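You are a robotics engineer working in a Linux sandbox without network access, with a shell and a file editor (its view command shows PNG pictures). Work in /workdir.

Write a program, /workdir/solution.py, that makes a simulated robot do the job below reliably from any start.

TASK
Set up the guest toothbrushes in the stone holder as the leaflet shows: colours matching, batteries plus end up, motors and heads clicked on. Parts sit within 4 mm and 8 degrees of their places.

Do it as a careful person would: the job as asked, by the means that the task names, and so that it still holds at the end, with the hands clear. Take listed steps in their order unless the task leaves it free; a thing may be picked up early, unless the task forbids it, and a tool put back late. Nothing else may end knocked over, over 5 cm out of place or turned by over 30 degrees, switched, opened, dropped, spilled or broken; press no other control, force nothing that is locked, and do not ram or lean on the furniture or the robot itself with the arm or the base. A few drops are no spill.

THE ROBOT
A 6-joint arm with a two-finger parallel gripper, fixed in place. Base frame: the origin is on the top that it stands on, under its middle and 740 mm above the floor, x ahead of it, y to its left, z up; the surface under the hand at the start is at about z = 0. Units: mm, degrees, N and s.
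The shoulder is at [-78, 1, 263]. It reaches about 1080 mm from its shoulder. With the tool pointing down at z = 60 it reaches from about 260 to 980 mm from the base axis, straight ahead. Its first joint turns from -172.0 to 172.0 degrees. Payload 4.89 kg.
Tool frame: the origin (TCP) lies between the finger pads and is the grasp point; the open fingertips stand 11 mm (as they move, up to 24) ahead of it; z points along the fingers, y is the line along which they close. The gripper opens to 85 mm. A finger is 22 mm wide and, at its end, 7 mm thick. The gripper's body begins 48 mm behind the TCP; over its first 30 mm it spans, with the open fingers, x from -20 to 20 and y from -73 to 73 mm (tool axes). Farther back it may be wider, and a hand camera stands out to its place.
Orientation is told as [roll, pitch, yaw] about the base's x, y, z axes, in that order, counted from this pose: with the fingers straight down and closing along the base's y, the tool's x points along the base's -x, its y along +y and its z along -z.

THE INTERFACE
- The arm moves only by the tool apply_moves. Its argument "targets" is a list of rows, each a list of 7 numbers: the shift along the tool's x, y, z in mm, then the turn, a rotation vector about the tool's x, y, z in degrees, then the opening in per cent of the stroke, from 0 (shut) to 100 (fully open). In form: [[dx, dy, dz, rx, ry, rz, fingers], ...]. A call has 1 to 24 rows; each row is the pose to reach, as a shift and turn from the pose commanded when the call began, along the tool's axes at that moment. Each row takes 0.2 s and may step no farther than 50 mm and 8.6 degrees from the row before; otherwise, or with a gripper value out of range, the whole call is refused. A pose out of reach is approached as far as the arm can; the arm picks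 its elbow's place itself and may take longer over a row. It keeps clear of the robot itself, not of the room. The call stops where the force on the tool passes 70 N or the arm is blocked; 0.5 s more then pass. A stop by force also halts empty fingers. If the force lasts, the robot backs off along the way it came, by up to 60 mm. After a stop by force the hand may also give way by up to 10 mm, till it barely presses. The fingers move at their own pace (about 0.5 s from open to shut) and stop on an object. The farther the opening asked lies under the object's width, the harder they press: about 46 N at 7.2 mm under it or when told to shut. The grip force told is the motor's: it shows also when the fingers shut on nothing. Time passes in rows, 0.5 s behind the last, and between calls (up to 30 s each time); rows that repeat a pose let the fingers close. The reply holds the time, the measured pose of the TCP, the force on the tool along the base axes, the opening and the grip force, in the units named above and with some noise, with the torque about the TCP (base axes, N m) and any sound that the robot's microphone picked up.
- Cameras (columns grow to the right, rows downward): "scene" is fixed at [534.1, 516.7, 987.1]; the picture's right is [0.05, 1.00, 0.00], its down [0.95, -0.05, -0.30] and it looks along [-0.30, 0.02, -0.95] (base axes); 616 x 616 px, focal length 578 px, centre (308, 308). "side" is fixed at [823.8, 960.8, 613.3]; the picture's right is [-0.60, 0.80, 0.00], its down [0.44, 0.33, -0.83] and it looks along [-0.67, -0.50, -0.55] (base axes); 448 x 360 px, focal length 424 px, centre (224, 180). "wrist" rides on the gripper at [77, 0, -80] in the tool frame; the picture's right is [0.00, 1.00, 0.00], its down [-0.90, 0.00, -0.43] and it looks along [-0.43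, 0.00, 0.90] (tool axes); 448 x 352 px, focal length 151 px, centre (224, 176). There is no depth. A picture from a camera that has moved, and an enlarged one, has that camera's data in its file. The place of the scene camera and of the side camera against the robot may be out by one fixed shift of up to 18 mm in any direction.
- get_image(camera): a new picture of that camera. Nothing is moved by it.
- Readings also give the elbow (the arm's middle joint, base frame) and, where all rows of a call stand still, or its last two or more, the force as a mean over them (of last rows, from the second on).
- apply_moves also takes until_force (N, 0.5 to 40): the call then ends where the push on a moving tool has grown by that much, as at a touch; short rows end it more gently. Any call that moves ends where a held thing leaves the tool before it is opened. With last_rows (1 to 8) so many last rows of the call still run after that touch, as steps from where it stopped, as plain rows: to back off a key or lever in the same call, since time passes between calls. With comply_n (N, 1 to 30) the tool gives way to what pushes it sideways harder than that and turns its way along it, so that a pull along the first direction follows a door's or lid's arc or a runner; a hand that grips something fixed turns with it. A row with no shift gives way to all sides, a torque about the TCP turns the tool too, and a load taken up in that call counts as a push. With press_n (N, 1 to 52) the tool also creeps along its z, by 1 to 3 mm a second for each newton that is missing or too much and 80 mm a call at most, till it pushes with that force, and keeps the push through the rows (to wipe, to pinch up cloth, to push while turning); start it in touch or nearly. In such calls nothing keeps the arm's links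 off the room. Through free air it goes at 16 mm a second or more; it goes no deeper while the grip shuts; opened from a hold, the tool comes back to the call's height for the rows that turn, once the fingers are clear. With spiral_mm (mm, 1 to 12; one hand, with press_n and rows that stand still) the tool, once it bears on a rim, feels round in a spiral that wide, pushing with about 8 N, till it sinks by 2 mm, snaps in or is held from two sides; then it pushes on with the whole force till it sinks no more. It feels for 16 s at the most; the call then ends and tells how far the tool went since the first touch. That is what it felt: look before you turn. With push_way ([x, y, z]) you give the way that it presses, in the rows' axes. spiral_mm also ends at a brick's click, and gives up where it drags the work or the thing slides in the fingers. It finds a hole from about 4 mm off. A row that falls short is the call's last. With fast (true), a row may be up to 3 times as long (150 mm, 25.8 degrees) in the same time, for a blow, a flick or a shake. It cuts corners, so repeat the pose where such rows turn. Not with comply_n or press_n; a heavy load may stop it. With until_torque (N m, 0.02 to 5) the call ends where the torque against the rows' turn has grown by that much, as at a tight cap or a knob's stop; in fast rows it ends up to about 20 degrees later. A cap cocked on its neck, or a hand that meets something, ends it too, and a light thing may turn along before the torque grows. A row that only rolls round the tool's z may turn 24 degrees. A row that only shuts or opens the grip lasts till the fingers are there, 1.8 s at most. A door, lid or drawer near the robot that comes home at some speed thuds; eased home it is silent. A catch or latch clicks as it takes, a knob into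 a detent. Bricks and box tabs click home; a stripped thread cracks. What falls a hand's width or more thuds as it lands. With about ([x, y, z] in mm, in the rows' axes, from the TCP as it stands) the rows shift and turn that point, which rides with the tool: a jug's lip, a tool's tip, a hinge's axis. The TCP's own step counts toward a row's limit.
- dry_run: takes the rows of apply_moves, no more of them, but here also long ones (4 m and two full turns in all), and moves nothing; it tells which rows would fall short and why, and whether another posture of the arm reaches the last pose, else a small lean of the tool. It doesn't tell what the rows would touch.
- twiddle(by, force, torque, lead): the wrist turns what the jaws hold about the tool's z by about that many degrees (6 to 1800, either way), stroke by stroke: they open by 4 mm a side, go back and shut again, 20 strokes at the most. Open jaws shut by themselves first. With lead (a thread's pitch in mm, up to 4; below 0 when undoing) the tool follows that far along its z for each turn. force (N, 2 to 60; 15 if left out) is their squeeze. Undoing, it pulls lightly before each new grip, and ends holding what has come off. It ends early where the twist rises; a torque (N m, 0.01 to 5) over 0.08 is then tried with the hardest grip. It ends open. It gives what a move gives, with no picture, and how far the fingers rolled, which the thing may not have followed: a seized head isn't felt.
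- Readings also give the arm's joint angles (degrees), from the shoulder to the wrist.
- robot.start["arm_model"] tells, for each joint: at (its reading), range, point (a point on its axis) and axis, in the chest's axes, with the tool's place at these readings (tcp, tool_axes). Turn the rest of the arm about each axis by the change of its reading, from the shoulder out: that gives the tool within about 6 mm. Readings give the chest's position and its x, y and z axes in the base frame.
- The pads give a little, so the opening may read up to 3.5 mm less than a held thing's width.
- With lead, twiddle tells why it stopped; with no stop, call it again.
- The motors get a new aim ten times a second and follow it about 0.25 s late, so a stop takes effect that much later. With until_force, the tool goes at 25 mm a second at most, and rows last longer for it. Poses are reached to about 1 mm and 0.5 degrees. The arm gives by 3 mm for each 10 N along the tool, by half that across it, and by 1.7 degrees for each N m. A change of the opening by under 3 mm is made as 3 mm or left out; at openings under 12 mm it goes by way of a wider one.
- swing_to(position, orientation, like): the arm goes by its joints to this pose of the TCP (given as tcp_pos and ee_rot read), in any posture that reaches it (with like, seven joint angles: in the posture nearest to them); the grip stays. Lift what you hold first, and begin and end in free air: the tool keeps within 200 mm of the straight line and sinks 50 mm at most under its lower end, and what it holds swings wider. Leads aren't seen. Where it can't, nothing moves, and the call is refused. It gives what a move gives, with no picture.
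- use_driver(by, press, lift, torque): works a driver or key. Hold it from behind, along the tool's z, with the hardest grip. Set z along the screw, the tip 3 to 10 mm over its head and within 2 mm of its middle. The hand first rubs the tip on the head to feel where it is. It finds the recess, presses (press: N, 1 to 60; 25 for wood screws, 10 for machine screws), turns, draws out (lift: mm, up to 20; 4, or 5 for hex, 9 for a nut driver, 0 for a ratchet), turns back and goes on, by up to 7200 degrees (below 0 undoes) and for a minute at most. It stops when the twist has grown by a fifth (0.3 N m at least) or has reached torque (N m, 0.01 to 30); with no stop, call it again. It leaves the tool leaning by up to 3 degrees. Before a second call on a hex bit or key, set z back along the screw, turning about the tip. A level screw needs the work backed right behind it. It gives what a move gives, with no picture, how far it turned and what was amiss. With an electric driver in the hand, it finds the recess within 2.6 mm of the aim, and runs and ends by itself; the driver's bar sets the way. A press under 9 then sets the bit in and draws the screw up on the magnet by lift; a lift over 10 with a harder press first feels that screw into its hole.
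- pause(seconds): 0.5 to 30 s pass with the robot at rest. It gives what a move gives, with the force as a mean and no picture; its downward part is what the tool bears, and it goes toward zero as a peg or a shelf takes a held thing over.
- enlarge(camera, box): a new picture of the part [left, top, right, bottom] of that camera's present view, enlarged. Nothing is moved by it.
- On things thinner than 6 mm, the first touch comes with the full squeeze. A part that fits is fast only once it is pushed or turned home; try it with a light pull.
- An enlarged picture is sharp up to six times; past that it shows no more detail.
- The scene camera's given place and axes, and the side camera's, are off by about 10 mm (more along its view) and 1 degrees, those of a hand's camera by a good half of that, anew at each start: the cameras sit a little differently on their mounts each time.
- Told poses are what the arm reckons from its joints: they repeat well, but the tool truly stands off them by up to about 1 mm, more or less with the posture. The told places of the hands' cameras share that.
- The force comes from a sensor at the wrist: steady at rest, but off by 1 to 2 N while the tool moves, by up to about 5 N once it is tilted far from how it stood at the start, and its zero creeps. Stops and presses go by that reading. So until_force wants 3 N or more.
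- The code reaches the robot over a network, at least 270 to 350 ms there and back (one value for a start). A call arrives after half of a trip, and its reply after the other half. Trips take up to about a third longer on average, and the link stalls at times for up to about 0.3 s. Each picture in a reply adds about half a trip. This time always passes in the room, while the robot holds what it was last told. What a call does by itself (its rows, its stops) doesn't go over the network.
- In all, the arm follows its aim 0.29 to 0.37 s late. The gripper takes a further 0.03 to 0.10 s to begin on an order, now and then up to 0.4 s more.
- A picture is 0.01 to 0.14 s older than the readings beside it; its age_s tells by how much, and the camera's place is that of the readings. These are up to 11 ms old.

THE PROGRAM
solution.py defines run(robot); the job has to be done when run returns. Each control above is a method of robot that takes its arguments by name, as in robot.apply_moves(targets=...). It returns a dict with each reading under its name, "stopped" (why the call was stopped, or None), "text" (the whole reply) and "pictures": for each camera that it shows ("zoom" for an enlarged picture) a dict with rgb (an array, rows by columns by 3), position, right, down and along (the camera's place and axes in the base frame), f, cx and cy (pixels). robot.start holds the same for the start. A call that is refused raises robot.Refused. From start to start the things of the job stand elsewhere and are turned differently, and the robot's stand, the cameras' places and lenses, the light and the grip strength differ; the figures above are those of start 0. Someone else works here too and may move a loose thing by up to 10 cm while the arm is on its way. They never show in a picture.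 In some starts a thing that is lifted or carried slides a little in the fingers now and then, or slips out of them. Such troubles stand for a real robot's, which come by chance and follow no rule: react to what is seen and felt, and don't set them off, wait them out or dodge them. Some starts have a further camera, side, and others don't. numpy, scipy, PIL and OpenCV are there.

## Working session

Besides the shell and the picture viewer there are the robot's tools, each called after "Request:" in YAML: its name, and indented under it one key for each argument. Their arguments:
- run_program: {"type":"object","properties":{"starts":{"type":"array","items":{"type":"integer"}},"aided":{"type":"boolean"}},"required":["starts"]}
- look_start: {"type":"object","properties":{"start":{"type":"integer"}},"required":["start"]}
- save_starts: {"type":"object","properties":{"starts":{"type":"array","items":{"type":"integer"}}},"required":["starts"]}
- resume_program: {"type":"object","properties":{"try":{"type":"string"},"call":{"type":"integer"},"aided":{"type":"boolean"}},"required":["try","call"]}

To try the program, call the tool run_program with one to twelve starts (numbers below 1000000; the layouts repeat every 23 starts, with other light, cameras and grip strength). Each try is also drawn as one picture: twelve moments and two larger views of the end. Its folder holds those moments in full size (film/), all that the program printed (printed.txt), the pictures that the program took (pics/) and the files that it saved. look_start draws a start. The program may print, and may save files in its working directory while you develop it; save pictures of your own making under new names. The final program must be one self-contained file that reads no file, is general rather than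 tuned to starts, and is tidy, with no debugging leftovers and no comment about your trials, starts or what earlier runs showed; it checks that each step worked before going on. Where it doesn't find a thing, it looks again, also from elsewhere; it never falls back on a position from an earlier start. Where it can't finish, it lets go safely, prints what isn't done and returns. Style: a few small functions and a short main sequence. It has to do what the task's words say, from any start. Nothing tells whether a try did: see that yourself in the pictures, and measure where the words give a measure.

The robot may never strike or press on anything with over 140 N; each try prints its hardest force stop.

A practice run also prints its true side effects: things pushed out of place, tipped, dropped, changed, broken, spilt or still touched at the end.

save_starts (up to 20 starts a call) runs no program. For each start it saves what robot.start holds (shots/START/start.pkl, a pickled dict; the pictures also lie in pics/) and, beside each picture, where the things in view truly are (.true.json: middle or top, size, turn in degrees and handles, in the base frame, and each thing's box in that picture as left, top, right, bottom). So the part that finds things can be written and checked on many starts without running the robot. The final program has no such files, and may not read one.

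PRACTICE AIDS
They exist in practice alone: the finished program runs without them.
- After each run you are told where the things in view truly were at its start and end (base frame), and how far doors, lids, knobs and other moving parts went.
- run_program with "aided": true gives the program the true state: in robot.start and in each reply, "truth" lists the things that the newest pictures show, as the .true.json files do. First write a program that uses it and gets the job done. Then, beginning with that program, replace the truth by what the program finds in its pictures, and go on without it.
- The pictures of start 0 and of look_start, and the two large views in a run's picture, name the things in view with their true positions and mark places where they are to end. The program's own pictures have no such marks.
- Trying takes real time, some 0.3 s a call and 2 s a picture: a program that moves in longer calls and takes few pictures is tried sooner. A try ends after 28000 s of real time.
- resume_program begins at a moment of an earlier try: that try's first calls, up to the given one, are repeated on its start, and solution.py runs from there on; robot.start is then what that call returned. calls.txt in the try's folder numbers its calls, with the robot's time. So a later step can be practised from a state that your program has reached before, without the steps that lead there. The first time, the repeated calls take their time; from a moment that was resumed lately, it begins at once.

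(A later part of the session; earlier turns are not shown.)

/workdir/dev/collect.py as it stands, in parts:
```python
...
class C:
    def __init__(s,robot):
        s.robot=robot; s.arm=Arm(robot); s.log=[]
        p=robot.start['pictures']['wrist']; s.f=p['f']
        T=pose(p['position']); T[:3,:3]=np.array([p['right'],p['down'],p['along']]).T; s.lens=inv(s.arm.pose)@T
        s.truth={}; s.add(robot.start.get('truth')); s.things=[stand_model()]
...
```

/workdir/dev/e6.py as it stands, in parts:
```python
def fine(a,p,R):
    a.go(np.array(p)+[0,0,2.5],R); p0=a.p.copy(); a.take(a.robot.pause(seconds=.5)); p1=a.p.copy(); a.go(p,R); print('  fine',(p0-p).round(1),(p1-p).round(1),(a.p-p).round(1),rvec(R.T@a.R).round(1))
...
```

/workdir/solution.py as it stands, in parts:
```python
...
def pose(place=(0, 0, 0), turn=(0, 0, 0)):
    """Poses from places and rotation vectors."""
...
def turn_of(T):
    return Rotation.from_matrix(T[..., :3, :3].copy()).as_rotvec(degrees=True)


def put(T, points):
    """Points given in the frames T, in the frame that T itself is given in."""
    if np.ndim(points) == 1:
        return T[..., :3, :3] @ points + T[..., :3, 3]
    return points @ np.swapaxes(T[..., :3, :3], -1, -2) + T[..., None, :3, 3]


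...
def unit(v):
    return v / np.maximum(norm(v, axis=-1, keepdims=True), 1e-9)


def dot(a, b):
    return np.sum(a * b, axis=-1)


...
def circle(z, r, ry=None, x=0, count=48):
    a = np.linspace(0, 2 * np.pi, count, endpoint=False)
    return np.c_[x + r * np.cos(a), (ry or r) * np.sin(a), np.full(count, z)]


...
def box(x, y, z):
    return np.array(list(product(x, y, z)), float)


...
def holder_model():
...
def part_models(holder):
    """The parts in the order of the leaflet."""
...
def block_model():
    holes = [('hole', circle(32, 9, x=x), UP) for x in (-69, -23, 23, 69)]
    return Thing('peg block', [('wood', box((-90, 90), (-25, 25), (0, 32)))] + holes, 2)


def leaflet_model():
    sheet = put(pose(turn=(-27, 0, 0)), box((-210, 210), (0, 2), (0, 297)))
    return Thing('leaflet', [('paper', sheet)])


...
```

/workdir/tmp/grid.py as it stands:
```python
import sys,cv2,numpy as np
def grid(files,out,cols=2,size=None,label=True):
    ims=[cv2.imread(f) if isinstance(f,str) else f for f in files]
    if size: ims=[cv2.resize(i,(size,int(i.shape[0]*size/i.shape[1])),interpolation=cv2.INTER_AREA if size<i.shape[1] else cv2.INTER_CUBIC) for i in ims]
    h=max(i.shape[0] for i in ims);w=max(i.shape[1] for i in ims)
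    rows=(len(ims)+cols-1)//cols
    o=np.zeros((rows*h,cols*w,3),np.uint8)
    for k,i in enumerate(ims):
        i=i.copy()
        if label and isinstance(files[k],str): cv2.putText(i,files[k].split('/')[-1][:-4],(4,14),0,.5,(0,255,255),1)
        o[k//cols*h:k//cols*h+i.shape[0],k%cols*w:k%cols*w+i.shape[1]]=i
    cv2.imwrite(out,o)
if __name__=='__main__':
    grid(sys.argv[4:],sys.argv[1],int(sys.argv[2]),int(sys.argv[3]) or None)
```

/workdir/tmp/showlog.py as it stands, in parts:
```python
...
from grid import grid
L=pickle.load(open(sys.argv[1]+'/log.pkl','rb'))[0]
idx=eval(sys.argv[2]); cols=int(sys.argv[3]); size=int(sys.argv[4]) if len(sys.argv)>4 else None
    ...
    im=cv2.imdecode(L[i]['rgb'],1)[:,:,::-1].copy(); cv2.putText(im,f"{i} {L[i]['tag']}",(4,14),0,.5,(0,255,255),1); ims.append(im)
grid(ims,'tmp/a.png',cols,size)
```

Request:
run_program:
  starts: [46,47,48,50,55,58,59,60,63,64,67,68]
  aided: true

```text
start 46: the program ran to its end; ended at 101 s after 71 calls; force stops 0; side effects: none; picture: runs/014_start46/film.png
truly, at the start (base frame, mm): stone holder middle [216.0, 516.0, 19.0], turned 83.0 degrees; brush handle middle [162.0, 319.0, 34.0], turned -5.0 degrees; battery middle [75.0, 515.0, 25.0], turned 2.0 degrees; brush handle middle [84.0, 162.0, 34.0], turned -30.0 degrees; battery middle [249.0, 854.0, 25.0], turned 68.0 degrees; travel toothpaste middle [76.0, 830.0, 49.0], turned 73.0 degrees; rinsing cup middle [365.0, 505.0, 38.0], turned -90.0 degrees; brush motor middle [94.0, 591.0, 14.0], turned 92.0 degrees; brush head middle [154.0, 818.0, 58.0], turned 82.0 degrees; brush motor middle [115.0, 339.0, 14.0], turned -91.0 degrees; brush head middle [161.0, 864.0, 58.0], turned 82.0 degrees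; leaflet middle [-73.0, 513.0, 133.0], turned 84.0 degrees; peg block middle [149.0, 796.0, 16.0], turned 82.0 degrees
truly, at the end (base frame, mm): stone holder middle [216.0, 516.0, 19.0], turned 83.0 degrees; brush handle middle [162.0, 319.0, 34.0], turned -5.0 degrees; battery middle [75.0, 515.0, 25.0], turned 2.0 degrees; brush handle middle [84.0, 162.0, 34.0], turned -30.0 degrees; battery middle [249.0, 854.0, 25.0], turned 68.0 degrees; travel toothpaste middle [76.0, 830.0, 49.0], turned 73.0 degrees; rinsing cup middle [365.0, 505.0, 38.0], turned -90.0 degrees; brush motor middle [94.0, 591.0, 14.0], turned 92.0 degrees; brush head middle [154.0, 818.0, 58.0], turned 82.0 degrees; brush motor middle [115.0, 339.0, 14.0], turned -91.0 degrees; brush head middle [161.0, 864.0, 58.0], turned 82.0 degrees; peg block middle [149.0, 796.0, 16.0], turned 82.0 degrees
13 3

start 47: the program ran to its end; ended at 108 s after 72 calls; force stops 0; side effects: none; picture: runs/014_start47/film.png
truly, at the start (base frame, mm): stone holder middle [390.0, 374.0, 19.0], turned -179.0 degrees; brush handle middle [143.0, 616.0, 34.0], turned 15.0 degrees; battery middle [367.0, 744.0, 25.0], turned -101.0 degrees; brush handle middle [302.0, 536.0, 34.0], turned -96.0 degrees; battery middle [100.0, 618.0, 25.0], turned -40.0 degrees; travel toothpaste middle [132.0, 757.0, 49.0], turned -68.0 degrees; rinsing cup middle [228.0, 475.0, 38.0], turned -22.0 degrees; brush motor middle [456.0, 252.0, 14.0], turned -126.0 degrees; brush head middle [251.0, 785.0, 58.0], turned 118.0 degrees; brush motor middle [205.0, 373.0, 14.0], turned -132.0 degrees; brush head middle [230.0, 825.0, 58.0], turned 118.0 degrees
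truly, at the end (base frame, mm): stone holder middle [390.0, 374.0, 19.0], turned -179.0 degrees; brush handle middle [143.0, 616.0, 34.0], turned 15.0 degrees; battery middle [367.0, 744.0, 25.0], turned -101.0 degrees; brush handle middle [302.0, 536.0, 34.0], turned -96.0 degrees; battery middle [100.0, 618.0, 25.0], turned -40.0 degrees; travel toothpaste middle [132.0, 757.0, 49.0], turned -68.0 degrees; rinsing cup middle [228.0, 475.0, 38.0], turned -22.0 degrees; brush motor middle [456.0, 252.0, 14.0], turned -126.0 degrees; brush head middle [251.0, 785.0, 58.0], turned 118.0 degrees; brush motor middle [205.0, 373.0, 14.0], turned -132.0 degrees; brush head middle [230.0, 825.0, 58.0], turned 118.0 degrees; peg block middle [260.0, 763.0, 16.0], turned 118.0 degrees
12 1

start 48: the program ran to its end; ended at 104 s after 71 calls; force stops 0; side effects: none; picture: runs/014_start48/film.png
truly, at the start (base frame, mm): stone holder middle [359.0, 417.0, 19.0], turned 35.0 degrees; brush handle middle [99.0, 610.0, 34.0], turned 137.0 degrees; battery middle [199.0, 628.0, 25.0], turned -132.0 degrees; brush handle middle [335.0, 157.0, 34.0], turned -47.0 degrees; battery middle [254.0, 575.0, 25.0], turned 100.0 degrees; travel toothpaste middle [332.0, 716.0, 49.0], turned 69.0 degrees; rinsing cup middle [170.0, 466.0, 38.0], turned -62.0 degrees; brush motor middle [175.0, 356.0, 14.0], turned -128.0 degrees; brush head middle [151.0, 801.0, 58.0], turned 82.0 degrees; brush motor middle [229.0, 247.0, 14.0], turned 26.0 degrees; brush head middle [157.0, 846.0, 58.0], turned 82.0 degrees
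truly, at the end (base frame, mm): stone holder middle [359.0, 417.0, 19.0], turned 35.0 degrees; brush handle middle [99.0, 610.0, 34.0], turned 137.0 degrees; battery middle [199.0, 628.0, 25.0], turned -132.0 degrees; brush handle middle [335.0, 157.0, 34.0], turned -47.0 degrees; battery middle [254.0, 575.0, 25.0], turned 100.0 degrees; travel toothpaste middle [332.0, 716.0, 49.0], turned 69.0 degrees; rinsing cup middle [170.0, 466.0, 38.0], turned -62.0 degrees; brush motor middle [175.0, 356.0, 14.0], turned -128.0 degrees; brush head middle [151.0, 801.0, 58.0], turned 82.0 degrees; brush motor middle [229.0, 247.0, 14.0], turned 26.0 degrees; brush head middle [157.0, 846.0, 58.0], turned 82.0 degrees; peg block middle [145.0, 778.0, 16.0], turned 82.0 degrees; leaflet middle [-59.0, 586.0, 133.0], turned 93.0 degrees
12 3

start 50: the program ran to its end; ended at 111 s after 73 calls; force stops 0; side effects: none; picture: runs/014_start50/film.png
truly, at the start (base frame, mm): stone holder middle [224.0, 479.0, 19.0], turned -92.0 degrees; brush handle middle [337.0, 457.0, 34.0], turned 71.0 degrees; battery middle [135.0, 858.0, 25.0], turned 4.0 degrees; brush handle middle [106.0, 357.0, 34.0], turned 71.0 degrees; battery middle [108.0, 597.0, 25.0], turned 177.0 degrees; travel toothpaste middle [365.0, 755.0, 49.0], turned -112.0 degrees; rinsing cup middle [358.0, 589.0, 38.0], turned 72.0 degrees; brush motor middle [85.0, 499.0, 14.0], turned -65.0 degrees; brush head middle [250.0, 727.0, 58.0], turned 86.0 degrees; brush motor middle [116.0, 237.0, 14.0], turned 7.0 degrees; brush head middle [253.0, 773.0, 58.0], turned 86.0 degrees; leaflet middle [-109.0, 446.0, 133.0], turned 82.0 degrees; peg block middle [246.0, 704.0, 16.0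], turned 86.0 degrees
truly, at the end (base frame, mm): stone holder middle [224.0, 479.0, 19.0], turned -92.0 degrees; brush handle middle [337.0, 457.0, 34.0], turned 71.0 degrees; battery middle [135.0, 858.0, 25.0], turned 4.0 degrees; brush handle middle [106.0, 357.0, 34.0], turned 71.0 degrees; battery middle [108.0, 597.0, 25.0], turned 177.0 degrees; travel toothpaste middle [365.0, 755.0, 49.0], turned -112.0 degrees; rinsing cup middle [358.0, 589.0, 38.0], turned 72.0 degrees; brush motor middle [85.0, 499.0, 14.0], turned -65.0 degrees; brush head middle [250.0, 727.0, 58.0], turned 86.0 degrees; brush motor middle [116.0, 237.0, 14.0], turned 7.0 degrees; brush head middle [253.0, 773.0, 58.0], turned 86.0 degrees; peg block middle [246.0, 704.0, 16.0], turned 86.0 degrees
13 3

start 55: the program ran to its end; ended at 103 s after 72 calls; force stops 0; side effects: none; picture: runs/014_start55/film.png
truly, at the start (base frame, mm): stone holder middle [136.0, 454.0, 19.0], turned -104.0 degrees; brush handle middle [325.0, 374.0, 34.0], turned 98.0 degrees; battery middle [90.0, 783.0, 25.0], turned -8.0 degrees; brush handle middle [330.0, 503.0, 34.0], turned 88.0 degrees; battery middle [351.0, 663.0, 25.0], turned -74.0 degrees; travel toothpaste middle [166.0, 901.0, 49.0], turned -122.0 degrees; rinsing cup middle [79.0, 713.0, 38.0], turned 160.0 degrees; brush motor middle [218.0, 286.0, 14.0], turned 2.0 degrees; brush head middle [183.0, 789.0, 58.0], turned 87.0 degrees; brush motor middle [363.0, 288.0, 14.0], turned -157.0 degrees; brush head middle [185.0, 835.0, 58.0], turned 87.0 degrees
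truly, at the end (base frame, mm): stone holder middle [136.0, 454.0, 19.0], turned -104.0 degrees; brush handle middle [325.0, 374.0, 34.0], turned 98.0 degrees; battery middle [90.0, 783.0, 25.0], turned -8.0 degrees; brush handle middle [330.0, 503.0, 34.0], turned 88.0 degrees; battery middle [351.0, 663.0, 25.0], turned -74.0 degrees; travel toothpaste middle [166.0, 901.0, 49.0], turned -122.0 degrees; rinsing cup middle [79.0, 713.0, 38.0], turned 160.0 degrees; brush motor middle [218.0, 286.0, 14.0], turned 2.0 degrees; brush head middle [183.0, 789.0, 58.0], turned 87.0 degrees; brush motor middle [363.0, 288.0, 14.0], turned -157.0 degrees; brush head middle [185.0, 835.0, 58.0], turned 87.0 degrees; peg block middle [179.0, 766.0, 16.0], turned 87.0 degrees; leaflet middle [-104.0, 485.0, 133.0], turned 85.0 degrees
12 1

start 58: the program ran to its end; ended at 103 s after 71 calls; force stops 0; side effects: none; picture: runs/014_start58/film.png
truly, at the start (base frame, mm): stone holder middle [470.0, -136.0, 19.0], turned 40.0 degrees; brush handle middle [236.0, -140.0, 34.0], turned -167.0 degrees; battery middle [438.0, -292.0, 25.0], turned -166.0 degrees; brush handle middle [458.0, 32.0, 34.0], turned 122.0 degrees; battery middle [676.0, -330.0, 25.0], turned -90.0 degrees; travel toothpaste middle [877.0, -410.0, 49.0], turned -63.0 degrees; rinsing cup middle [923.0, -270.0, 38.0], turned 0.0 degrees; brush motor middle [497.0, -255.0, 14.0], turned 144.0 degrees; brush head middle [775.0, -265.0, 58.0], turned -34.0 degrees; brush motor middle [598.0, -214.0, 14.0], turned 147.0 degrees; brush head middle [813.0, -290.0, 58.0], turned -34.0 degrees; leaflet middle [799.0, -20.0, 133.0], turned -52.0 degrees; peg block middle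 [757.0, -250.0, 16.0], turned -34.0 degrees
truly, at the end (base frame, mm): stone holder middle [470.0, -136.0, 19.0], turned 40.0 degrees; brush handle middle [236.0, -140.0, 34.0], turned -167.0 degrees; battery middle [438.0, -292.0, 25.0], turned -166.0 degrees; brush handle middle [458.0, 32.0, 34.0], turned 122.0 degrees; battery middle [676.0, -330.0, 25.0], turned -90.0 degrees; travel toothpaste middle [877.0, -410.0, 49.0], turned -63.0 degrees; rinsing cup middle [994.0, -284.0, 38.0], turned -2.0 degrees; brush motor middle [497.0, -255.0, 14.0], turned 144.0 degrees; brush head middle [775.0, -265.0, 58.0], turned -34.0 degrees; brush motor middle [598.0, -214.0, 14.0], turned 147.0 degrees; brush head middle [813.0, -290.0, 58.0], turned -34.0 degrees; peg block middle [757.0, -250.0, 16.0], turned -34.0 degrees; leaflet middle [799.0, -20.0, 133.0], turned -52.0 degrees
13 3

start 59: the program ran to its end; ended at 110 s after 72 calls; force stops 0; side effects: none; picture: runs/014_start59/film.png
truly, at the start (base frame, mm): stone holder middle [496.0, -182.0, 19.0], turned -6.0 degrees; brush handle middle [664.0, -233.0, 34.0], turned 10.0 degrees; battery middle [740.0, -231.0, 25.0], turned 51.0 degrees; brush handle middle [331.0, -281.0, 34.0], turned -126.0 degrees; battery middle [424.0, -246.0, 25.0], turned 24.0 degrees; travel toothpaste middle [514.0, -75.0, 49.0], turned -151.0 degrees; rinsing cup middle [777.0, -380.0, 38.0], turned -73.0 degrees; brush motor middle [374.0, -78.0, 14.0], turned 145.0 degrees; brush head middle [764.0, -130.0, 58.0], turned -13.0 degrees; brush motor middle [413.0, -355.0, 14.0], turned -118.0 degrees; brush head middle [809.0, -140.0, 58.0], turned -13.0 degrees; leaflet middle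 [581.0, 139.0, 133.0], turned -4.0 degrees
truly, at the end (base frame, mm): stone holder middle [496.0, -182.0, 19.0], turned -6.0 degrees; brush handle middle [664.0, -233.0, 34.0], turned 10.0 degrees; battery middle [740.0, -231.0, 25.0], turned 51.0 degrees; brush handle middle [331.0, -281.0, 34.0], turned -126.0 degrees; battery middle [424.0, -246.0, 25.0], turned 24.0 degrees; travel toothpaste middle [514.0, -75.0, 49.0], turned -151.0 degrees; rinsing cup middle [777.0, -380.0, 38.0], turned -73.0 degrees; brush motor middle [374.0, -78.0, 14.0], turned 145.0 degrees; brush head middle [764.0, -130.0, 58.0], turned -13.0 degrees; brush motor middle [413.0, -355.0, 14.0], turned -118.0 degrees; brush head middle [809.0, -140.0, 58.0], turned -13.0 degrees; peg block middle [742.0, -123.0, 16.0], turned -13.0 degrees
13 3

start 60: the program ran to its end; ended at 106 s after 72 calls; force stops 0; side effects: none; picture: runs/014_start60/film.png
truly, at the start (base frame, mm): stone holder middle [144.0, 506.0, 19.0], turned -5.0 degrees; brush handle middle [178.0, 242.0, 34.0], turned -130.0 degrees; battery middle [-2.0, 618.0, 25.0], turned -70.0 degrees; brush handle middle [108.0, 277.0, 34.0], turned -79.0 degrees; battery middle [308.0, 537.0, 25.0], turned 36.0 degrees; travel toothpaste middle [16.0, 707.0, 49.0], turned 110.0 degrees; rinsing cup middle [301.0, 853.0, 38.0], turned -88.0 degrees; brush motor middle [217.0, 74.0, 14.0], turned -87.0 degrees; brush head middle [113.0, 698.0, 58.0], turned 72.0 degrees; brush motor middle [64.0, 375.0, 14.0], turned -129.0 degrees; brush head middle [128.0, 741.0, 58.0], turned 72.0 degrees; leaflet middle [-142.0, 476.0, 133.0], turned 92.0 degrees
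truly, at the end (base frame, mm): stone holder middle [144.0, 506.0, 19.0], turned -5.0 degrees; brush handle middle [178.0, 242.0, 34.0], turned -130.0 degrees; battery middle [-2.0, 618.0, 25.0], turned -70.0 degrees; brush handle middle [108.0, 277.0, 34.0], turned -79.0 degrees; battery middle [308.0, 537.0, 25.0], turned 36.0 degrees; travel toothpaste middle [16.0, 707.0, 49.0], turned 110.0 degrees; rinsing cup middle [301.0, 853.0, 38.0], turned -88.0 degrees; brush motor middle [217.0, 74.0, 14.0], turned -87.0 degrees; brush head middle [113.0, 698.0, 58.0], turned 72.0 degrees; brush motor middle [64.0, 375.0, 14.0], turned -129.0 degrees; brush head middle [128.0, 741.0, 58.0], turned 72.0 degrees; peg block middle [104.0, 677.0, 16.0], turned 72.0 degrees
swung [65.6 13.4 83.1 96.3 90.1 77. ]
13 3

start 63: the program ran to its end; ended at 104 s after 72 calls; force stops 0; side effects: none; picture: runs/014_start63/film.png
truly, at the start (base frame, mm): stone holder middle [121.0, 541.0, 19.0], turned -142.0 degrees; brush handle middle [-98.0, 334.0, 34.0], turned -129.0 degrees; battery middle [259.0, 540.0, 25.0], turned 87.0 degrees; brush handle middle [192.0, 422.0, 34.0], turned -61.0 degrees; battery middle [194.0, 684.0, 25.0], turned 140.0 degrees; travel toothpaste middle [461.0, 624.0, 49.0], turned 63.0 degrees; rinsing cup middle [173.0, 754.0, 38.0], turned -110.0 degrees; brush motor middle [-73.0, 541.0, 14.0], turned -83.0 degrees; brush head middle [338.0, 735.0, 58.0], turned 23.0 degrees; brush motor middle [-102.0, 451.0, 14.0], turned 71.0 degrees; brush head middle [380.0, 753.0, 58.0], turned 23.0 degrees; leaflet middle [-103.0, 763.0, 133.0], turned 43.0 degrees; peg block middle [316.0, 728.0, 16.0], turned 23.0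 degrees
truly, at the end (base frame, mm): stone holder middle [121.0, 541.0, 19.0], turned -142.0 degrees; brush handle middle [-98.0, 334.0, 34.0], turned -129.0 degrees; battery middle [259.0, 540.0, 25.0], turned 87.0 degrees; brush handle middle [192.0, 422.0, 34.0], turned -61.0 degrees; battery middle [194.0, 684.0, 25.0], turned 140.0 degrees; travel toothpaste middle [461.0, 624.0, 49.0], turned 63.0 degrees; rinsing cup middle [173.0, 754.0, 38.0], turned -110.0 degrees; brush motor middle [-73.0, 541.0, 14.0], turned -83.0 degrees; brush head middle [338.0, 735.0, 58.0], turned 23.0 degrees; brush motor middle [-102.0, 451.0, 14.0], turned 71.0 degrees; brush head middle [380.0, 753.0, 58.0], turned 23.0 degrees; peg block middle [316.0, 728.0, 16.0], turned 23.0 degrees
13 3

start 64: the program ran to its end; ended at 109 s after 71 calls; force stops 0; side effects: none; picture: runs/014_start64/film.png
truly, at the start (base frame, mm): stone holder middle [402.0, 458.0, 19.0], turned -121.0 degrees; brush handle middle [274.0, 267.0, 34.0], turned -115.0 degrees; battery middle [362.0, 804.0, 25.0], turned -150.0 degrees; brush handle middle [478.0, 151.0, 34.0], turned 138.0 degrees; battery middle [480.0, 724.0, 25.0], turned 57.0 degrees; travel toothpaste middle [323.0, 697.0, 49.0], turned -102.0 degrees; rinsing cup middle [52.0, 819.0, 38.0], turned 21.0 degrees; brush motor middle [368.0, 192.0, 14.0], turned -27.0 degrees; brush head middle [209.0, 680.0, 58.0], turned 98.0 degrees; brush motor middle [166.0, 382.0, 14.0], turned -68.0 degrees; brush head middle [203.0, 725.0, 58.0], turned 98.0 degrees
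truly, at the end (base frame, mm): stone holder middle [402.0, 458.0, 19.0], turned -121.0 degrees; brush handle middle [274.0, 267.0, 34.0], turned -115.0 degrees; battery middle [362.0, 804.0, 25.0], turned -150.0 degrees; brush handle middle [478.0, 151.0, 34.0], turned 138.0 degrees; battery middle [480.0, 724.0, 25.0], turned 57.0 degrees; travel toothpaste middle [323.0, 697.0, 49.0], turned -102.0 degrees; rinsing cup middle [52.0, 819.0, 38.0], turned 21.0 degrees; brush motor middle [368.0, 192.0, 14.0], turned -27.0 degrees; brush head middle [209.0, 680.0, 58.0], turned 98.0 degrees; brush motor middle [166.0, 382.0, 14.0], turned -68.0 degrees; brush head middle [203.0, 725.0, 58.0], turned 98.0 degrees; peg block middle [210.0, 657.0, 16.0], turned 98.0 degrees
12 1

start 67: the program ran to its end; ended at 110 s after 71 calls; force stops 0; side effects: none; picture: runs/014_start67/film.png
truly, at the start (base frame, mm): stone holder middle [264.0, 452.0, 19.0], turned -99.0 degrees; brush handle middle [402.0, 308.0, 34.0], turned -154.0 degrees; battery middle [389.0, 711.0, 25.0], turned -59.0 degrees; brush handle middle [220.0, 177.0, 34.0], turned -90.0 degrees; battery middle [385.0, 399.0, 25.0], turned 166.0 degrees; travel toothpaste middle [435.0, 711.0, 49.0], turned -131.0 degrees; rinsing cup middle [176.0, 666.0, 38.0], turned -5.0 degrees; brush motor middle [371.0, 231.0, 14.0], turned 175.0 degrees; brush head middle [261.0, 719.0, 58.0], turned 89.0 degrees; brush motor middle [189.0, 286.0, 14.0], turned 155.0 degrees; brush head middle [262.0, 765.0, 58.0], turned 89.0 degrees; peg block middle [259.0, 696.0, 16.0], turned 89.0 degrees
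truly, at the end (base frame, mm): stone holder middle [264.0, 452.0, 19.0], turned -99.0 degrees; brush handle middle [402.0, 308.0, 34.0], turned -154.0 degrees; battery middle [389.0, 711.0, 25.0], turned -59.0 degrees; brush handle middle [220.0, 177.0, 34.0], turned -90.0 degrees; battery middle [385.0, 399.0, 25.0], turned 166.0 degrees; travel toothpaste middle [435.0, 711.0, 49.0], turned -131.0 degrees; rinsing cup middle [176.0, 666.0, 38.0], turned -5.0 degrees; brush motor middle [371.0, 231.0, 14.0], turned 175.0 degrees; brush head middle [261.0, 719.0, 58.0], turned 89.0 degrees; brush motor middle [189.0, 286.0, 14.0], turned 155.0 degrees; brush head middle [262.0, 765.0, 58.0], turned 89.0 degrees; peg block middle [259.0, 696.0, 16.0], turned 89.0 degrees
12 1

start 68: the program ran to its end; ended at 104 s after 72 calls; force stops 0; side effects: none; picture: runs/014_start68/film.png
truly, at the start (base frame, mm): stone holder middle [196.0, 387.0, 19.0], turned -112.0 degrees; brush handle middle [81.0, 531.0, 34.0], turned -55.0 degrees; battery middle [208.0, 636.0, 25.0], turned 131.0 degrees; brush handle middle [336.0, 385.0, 34.0], turned 83.0 degrees; battery middle [329.0, 605.0, 25.0], turned 86.0 degrees; travel toothpaste middle [26.0, 748.0, 49.0], turned -90.0 degrees; rinsing cup middle [106.0, 845.0, 38.0], turned 174.0 degrees; brush motor middle [166.0, 185.0, 14.0], turned 67.0 degrees; brush head middle [95.0, 702.0, 58.0], turned 97.0 degrees; brush motor middle [344.0, 242.0, 14.0], turned -18.0 degrees; brush head middle [90.0, 747.0, 58.0], turned 97.0 degrees
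truly, at the end (base frame, mm): stone holder middle [196.0, 387.0, 19.0], turned -112.0 degrees; brush handle middle [81.0, 531.0, 34.0], turned -55.0 degrees; battery middle [208.0, 636.0, 25.0], turned 131.0 degrees; brush handle middle [336.0, 385.0, 34.0], turned 83.0 degrees; battery middle [329.0, 605.0, 25.0], turned 86.0 degrees; travel toothpaste middle [26.0, 748.0, 49.0], turned -90.0 degrees; rinsing cup middle [106.0, 845.0, 38.0], turned 174.0 degrees; brush motor middle [166.0, 185.0, 14.0], turned 67.0 degrees; brush head middle [95.0, 702.0, 58.0], turned 97.0 degrees; brush motor middle [344.0, 242.0, 14.0], turned -18.0 degrees; brush head middle [90.0, 747.0, 58.0], turned 97.0 degrees; peg block middle [96.0, 679.0, 16.0], turned 97.0 degrees; leaflet middle [-106.0, 521.0, 133.0], turned 90.0 degrees
13 3
```

```bash
cd /workdir
cat > src/c_vision.py <<'E'
# -------------------------------------------------------------------------------------- vision

# Redness, yellowness and log brightness against the holder's stone: their means and spreads.
PALETTE = {
    'table': ((.10, .06, -.6), (.035, .025, .35)),
    'white': ((0, 0, 0), (.02, .02, .45)),
    'teal': ((-.24, .02, -.4), (.08, .03, .4)),
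    'orange': ((.26, .17, -.3), (.05, .04, .4)),
    'yellow': ((.07, .27, -.4), (.03, .07, .4)),
    'green': ((-.17, .2, -.8), (.06, .06, .4)),
    'wood': ((.10, .13, -.1), (.02, .02, .3)),
    'navy': ((.03, 0, -1.2), (.04, .04, .3)),
}
SHADES = dict.fromkeys(('stone', 'steel', 'paper', 'rim', 'hole'), 'white')


def hue_of(colour):
    return list(PALETTE).index(SHADES.get(colour, colour))


def features(rgb, stone):
    r, g, b = np.moveaxis(rgb / np.float32(stone) + .03, -1, 0)
    return np.dstack([(r - g) / (r + g + b), (g - b) / (r + g + b), np.log((r + g + b) / 3)])


def classify(rgb, stone):
    """For each pixel, how likely it has each colour of the palette."""
    seen = features(rgb, stone)
    odds = [(1 + np.sum(((seen - mean) / spread) ** 2, -1) / 8) ** -5 / np.prod(spread)
            for mean, spread in np.float32(list(PALETTE.values()))]
    return np.dstack(odds / np.sum(odds, axis=0))


def sample(image, pixels):
    return cv2.remap(image, np.float32(pixels), None, cv2.INTER_LINEAR, None, cv2.BORDER_REPLICATE)


class View:
    """A picture with its camera. hides(camera, points, thing) tells which points are covered."""

    def __init__(self, picture, mount, stone, hides):
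        self.rgb, self.f, self.hides = picture['rgb'], picture['f'], hides
        self.size = np.array(self.rgb.shape[1::-1])
        self.centre = np.array([picture['cx'], picture['cy']]) - .5
        axes = np.array([picture['right'], picture['down'], picture['along']]).T
        self.told = pose(picture['position'], turn_of(axes))
        self.pose = self.told @ mount
        smooth = cv2.GaussianBlur(np.float32(self.rgb), (0, 0), .9)
        self.lab = cv2.cvtColor(smooth / 255, cv2.COLOR_RGB2Lab)
        self.hues = classify(smooth, stone)

    @property
    def place(self):
        return self.pose[:3, 3]

    def pixels(self, points):
        local = (points - self.place) @ self.pose[:3, :3]
        return local[..., :2] / np.maximum(local[..., 2:], 10) * self.f + self.centre

    def rays(self, pixels):
        return np.insert((pixels - self.centre) / self.f, 2, 1, axis=-1) @ self.pose[:3, :3].T

    def on_level(self, pixels, z):
        rays = self.rays(pixels)
        return self.place + rays * (z - self.place[2]) / np.minimum(rays[..., 2:], -.01)

    def scale(self, point):
        """Pixels per mm at a point."""
        return self.f / max((point - self.place) @ self.pose[:3, 2], 10)

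    def holds(self, pixels):
        return np.all((pixels > 4) & (pixels < self.size - 5), axis=-1)

    def shows(self, points, thing):
        return self.holds(self.pixels(points)) & ~self.hides(self.place, points, thing)


def silhouettes(view, thing, T):
    """Colour and outer corners (in the base frame) of each piece, from the back to the front."""
    camera, layers = put(inv(T), view.place), []
    for index, (colour, corners, *facing) in enumerate(thing.pieces):
        sight = camera - corners.mean(0)
        if not facing:
            depth = norm(sight)
        ahead = index * np.sign(sight @ facing[0]) if facing else 0
        corners = put(T, corners)
        hull = cv2.convexHull(np.float32(view.pixels(corners)), returnPoints=False)[:, 0]
        layers.append(((-depth, ahead), colour, corners[hull]))
    return [layer[1:] for layer in sorted(layers, key=lambda layer: layer[0])]


def paint(shapes, size):
    """A picture that holds the number of the topmost shape, counted from 1."""
    image = np.zeros(size[::-1], np.uint8)
    for number, shape in enumerate(shapes, 1):
        cv2.fillConvexPoly(image, np.int32(np.round(shape * 16)), number, shift=4)
    return image


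def outline(view, thing, T):
    """Points on the visible edges, their outward normals in the picture, and the hues inside."""
    colours, hulls = zip(*silhouettes(view, thing, T))
    top = paint([view.pixels(hull) for hull in hulls], view.size)
    names, edges = np.array(('',) + colours), []
    for number, hull in enumerate(hulls, 1):
        loop = np.vstack([hull, hull[:1]])
        sides = np.diff(view.pixels(loop), axis=0)
        run = np.r_[0, np.cumsum(norm(sides, axis=1))]
        stops = np.arange(2, run[-1], max(4, run[-1] / 200))
        points = np.stack([np.interp(stops, run, column) for column in loop.T], -1)
        normals = unit(sides[np.searchsorted(run, stops) - 1, ::-1] * (1, -1))
        inner, outer = (top[tuple(np.int32(np.clip(
            view.pixels(points) + side * normals + .5, 0, view.size - 1)).T[::-1])]
            for side in (-1.5, 2))
        keep = (inner == number) & (outer < number) & (names[outer] != names[number])
        edges.append((points[keep], normals[keep], np.full(keep.sum(), hue_of(names[number]))))
    points, normals, hues = (np.concatenate(column) for column in zip(*edges))
    shown = view.shows(points, thing)
    return points[shown], normals[shown], hues[shown]


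def edge_offsets(view, pixels, normals, hues, reach):
    """How far along each normal the likeliest edge lies, and how sure that is (0 to 1)."""
    steps = np.arange(-int(2 * reach) - 5, int(2 * reach) + 6) / 2
    lines, rows = pixels[:, None] + normals[:, None] * steps[:, None], np.arange(len(pixels))
    lab, hue = sample(view.lab, lines), sample(view.hues, lines)[rows, :, hues]
    slope = norm(lab[:, 6:-2] - lab[:, 2:-6], axis=2)
    before, here, after = slope[:, :-2], slope[:, 1:-1], slope[:, 2:]
    inside, outside = hue[:, 1:-9], hue[:, 9:-1]
    merit = here / (here + 6) * (.3 + inside * (1 - .4 * outside)) * (here >= before) * (here >= after)
    best = rows, np.argmax(merit * np.exp(-.5 * (steps[5:-5] / reach) ** 2), axis=1)
    between = .25 * (after - before)[best] / np.maximum((2 * here - before - after)[best], 1e-3)
    return steps[5:-5][best[1]] + np.clip(between, -.25, .25), np.minimum(merit[best] * 2, 1)


def misfit(view, thing, T, reach):
    """Edge points, the ways across them, the edges' distances in mm, and their sureness."""
    points, normals, hues = outline(view, thing, T)
    if len(points) == 0:
        return points, points, np.zeros(0), np.zeros(0)
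    pixels, reach = view.pixels(points), np.clip(reach * view.scale(put(T, thing.middle)), 2, 40)
    offsets, sure = edge_offsets(view, pixels, normals, hues, reach)
    found = pixels + normals * offsets[:, None]
    across = unit(np.cross(view.rays(found), view.rays(found + normals[:, ::-1] * (1, -1))))
    return points, across, dot(view.place - points, across), sure


def levers(frame, points, across):
    """How the points go across their edges as the frame shifts and turns."""
    turning = np.radians(np.cross(points - frame[:3, 3], across))
    return np.c_[across @ frame[:3, :3], turning @ frame[:3, :3]]


def fit(views, thing, guess, play, frame=None, reach=4, mount_play=(0,) * 6):
    """Brings the model onto the edges; returns its pose and the share of edges that agree.

    play is how far it may be off in shift and turn, about the frame given (level axes through its
    centre, if none is). With mount_play, the cameras are corrected too."""
    frame = pose(put(guess, thing.middle)) if frame is None else frame
    cameras, play, x, T = [view.pose for view in views], np.r_[play, mount_play], np.zeros(12), guess
    for reach in np.geomspace(reach, 1, 4):
        found = [misfit(view, thing, T, reach) for view in views]
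        J = np.vstack([np.c_[levers(frame, *edges[:2]), -levers(view.pose, *edges[:2])]
                       for view, edges in zip(views, found)]) * play
        off, sure = (np.concatenate([edges[k] for edges in found]) for k in (2, 3))
        if len(off) < 12:
            return guess, 0
        goal = off + J @ x
        for spread in np.geomspace(reach / 2, reach / 6, 5):
            weighted = J.T * sure / (1 + (off / spread) ** 2) * 600 / len(off)
            x = np.linalg.solve(weighted @ J + np.eye(12), weighted @ goal)
            off = goal - J @ x
        shift, turn, camera_shift, camera_turn = (x * play).reshape(4, 3)
        T = frame @ pose(shift, turn) @ inv(frame) @ guess
        for view, camera in zip(views, cameras):
            view.pose = camera @ pose(camera_shift, camera_turn)
    blur = .4 + .8 / views[0].scale(put(T, thing.middle))
    return T, np.mean(sure * np.exp(-(off / blur) ** 2))


E
cat > dev/off.py <<'E'
import pickle,glob,sys,time,os
sys.path.insert(0,'tmp')
from grid import grid
for f in ('a_geom','b_things','c_vision','d_arm'): exec(open(f'src/{f}.py').read())
np.set_printoptions(precision=2,suppress=True,linewidth=200)
def load(d):
    L,T=pickle.load(open(d+'/log.pkl','rb'))
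    for l in L: l['rgb']=cv2.imdecode(l['rgb'],1)
    return L,T
nohide=lambda c,p,t: np.zeros(len(p),bool)
def draw(v,pairs,z=1.,text=''):
    im=cv2.resize(v.rgb[:,:,::-1],None,fx=z,fy=z,interpolation=cv2.INTER_CUBIC)
    for th,T in pairs:
        for u in (v.pixels(outline(v,th,T)[0])+.5)*z-.5: cv2.circle(im,(int(round(u[0])),int(round(u[1]))),0 if z>=1.5 else 1,(255,0,255),-1)
    cv2.putText(im,text,(4,18),0,.6,(0,255,255),2)
    return im
RUNS=sorted(glob.glob('runs/014_*'))
def models():
    H=holder_model(); P=part_models(H); return H,P,block_model(),leaflet_model()
E
cat > dev/o1.py <<'E'
exec(open('dev/off.py').read())
out={}; ims=[]
for d in RUNS:
    L,T=load(d); H,P,B,F=models(); h=[t for t in T if 'holder' in t['name']][0]; HT=pose(h['centre'][:2]+[0],[0,0,h['yaw']])
    cal=[l for l in L if l['tag']=='cal']; mount=pose(); views=[]
    v=View(cal[0],mount,(140,140,135),nohide)
    stone=np.median(sample(v.rgb,v.pixels(put(HT,box(np.linspace(-100,40,15),(-30,30),(38,))))[None])[0],0)
    t0=time.time(); qs=[]
    for l in cal:
        views.append(View(l,mount,stone,nohide))
        HT,q=fit(views,H,HT,(10,10,.5,.2,.2,5),reach=10,mount_play=(4,4,4,.6,.6,.6)); mount=inv(views[0].told)@views[0].pose; qs.append(q)
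    HT,q=fit(views,H,HT,(10,10,1,.2,.2,5),reach=2,mount_play=(4,4,4,.6,.6,.6)); mount=inv(views[0].told)@views[0].pose
    print(d[-2:],stone,HT[:3,3]-(h['centre'][:2]+[0]),turn_of(HT@pose(turn=[0,0,-h['yaw']])),mount[:3,3],turn_of(mount),np.array(qs+[q]),'%.1fs'%(time.time()-t0))
    out[d]=(mount,stone,HT)
    if len(ims)<8: ims+=[draw(v,[(H,HT)]) for v in views]
pickle.dump(out,open('tmp/cal.pkl','wb')); grid(ims,'tmp/a.png',4)
E
python3 dev/o1.py
```

```text
46 [162. 153. 143.] [ 0.55 -0.28  0.13] [-0.09 -0.    0.4 ] [-5.25  1.38 -4.78] [ 0.17 -0.11 -0.17] [0.91 0.85 0.82 0.8  0.8 ] 0.3s
47 [189.  184.5 173.5] [-0.03  0.32  1.15] [-0.01  0.01  0.02] [-0.95  3.58  6.19] [-0.04 -0.42 -0.23] [0.87 0.82 0.76 0.74 0.75] 0.3s
48 [191.5 181.5 159. ] [-0.69 -0.83  0.8 ] [-0.21  0.15  0.6 ] [-1.76  2.1  -5.7 ] [-0.4  -0.15  0.01] [0.91 0.84 0.8  0.76 0.77] 0.3s
50 [146. 150. 146.] [-0.56 -0.04  0.25] [ 0.04  0.15 -0.52] [ -0.61   3.8  -10.35] [0.73 0.72 0.13] [0.92 0.79 0.78 0.81 0.81] 0.3s
55 [153. 148. 134.] [-0.27  0.7   0.18] [-0.02  0.07 -0.23] [3.56 0.58 6.34] [0.03 0.63 0.16] [0.94 0.85 0.83 0.82 0.82] 0.3s
58 [159.5 151.  133.5] [0.35 0.22 0.15] [-0.07 -0.04 -0.43] [ 0.97 -1.74  0.72] [-0.04 -0.52 -0.35] [0.8  0.84 0.81 0.8  0.8 ] 0.3s
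59 [178.  164.5 146.5] [ 0.76 -0.72  0.12] [-0.05 -0.06  0.24] [ 6.44 -1.49 -8.07] [-0.12 -0.06  0.29] [0.86 0.87 0.85 0.8  0.8 ] 0.3s
60 [165. 158. 145.] [ 0.66 -0.07  0.75] [ 0.06  0.08 -0.28] [ 2.83 -6.58  9.28] [ 0.06 -0.62  0.06] [0.92 0.91 0.87 0.83 0.83] 0.3s
63 [175.  168.5 154.5] [ 0.78  0.05 -0.06] [ 0.   -0.07  0.15] [-1.87 -1.48 -3.4 ] [-0.   -0.17  0.18] [0.89 0.89 0.85 0.85 0.85] 0.3s
64 [186.5 176.5 165.5] [-0.34  0.38  0.94] [ 0.16  0.02 -0.03] [4.16 1.78 3.95] [-0.19  0.51  0.14] [0.96 0.81 0.76 0.76 0.77] 0.3s
67 [111.  118.5  98. ] [0.06 0.86 0.08] [ 0.07  0.09 -0.14] [ 1.47  4.38 12.02] [-0.33  0.47 -0.06] [0.96 0.82 0.82 0.84 0.84] 0.3s
68 [195. 177. 162.] [-0.83 -0.53  0.49] [0.   0.14 0.33] [ -2.38   0.4  -11.35] [-0.15  0.49  0.5 ] [0.95 0.8  0.75 0.76 0.77] 0.3s
```

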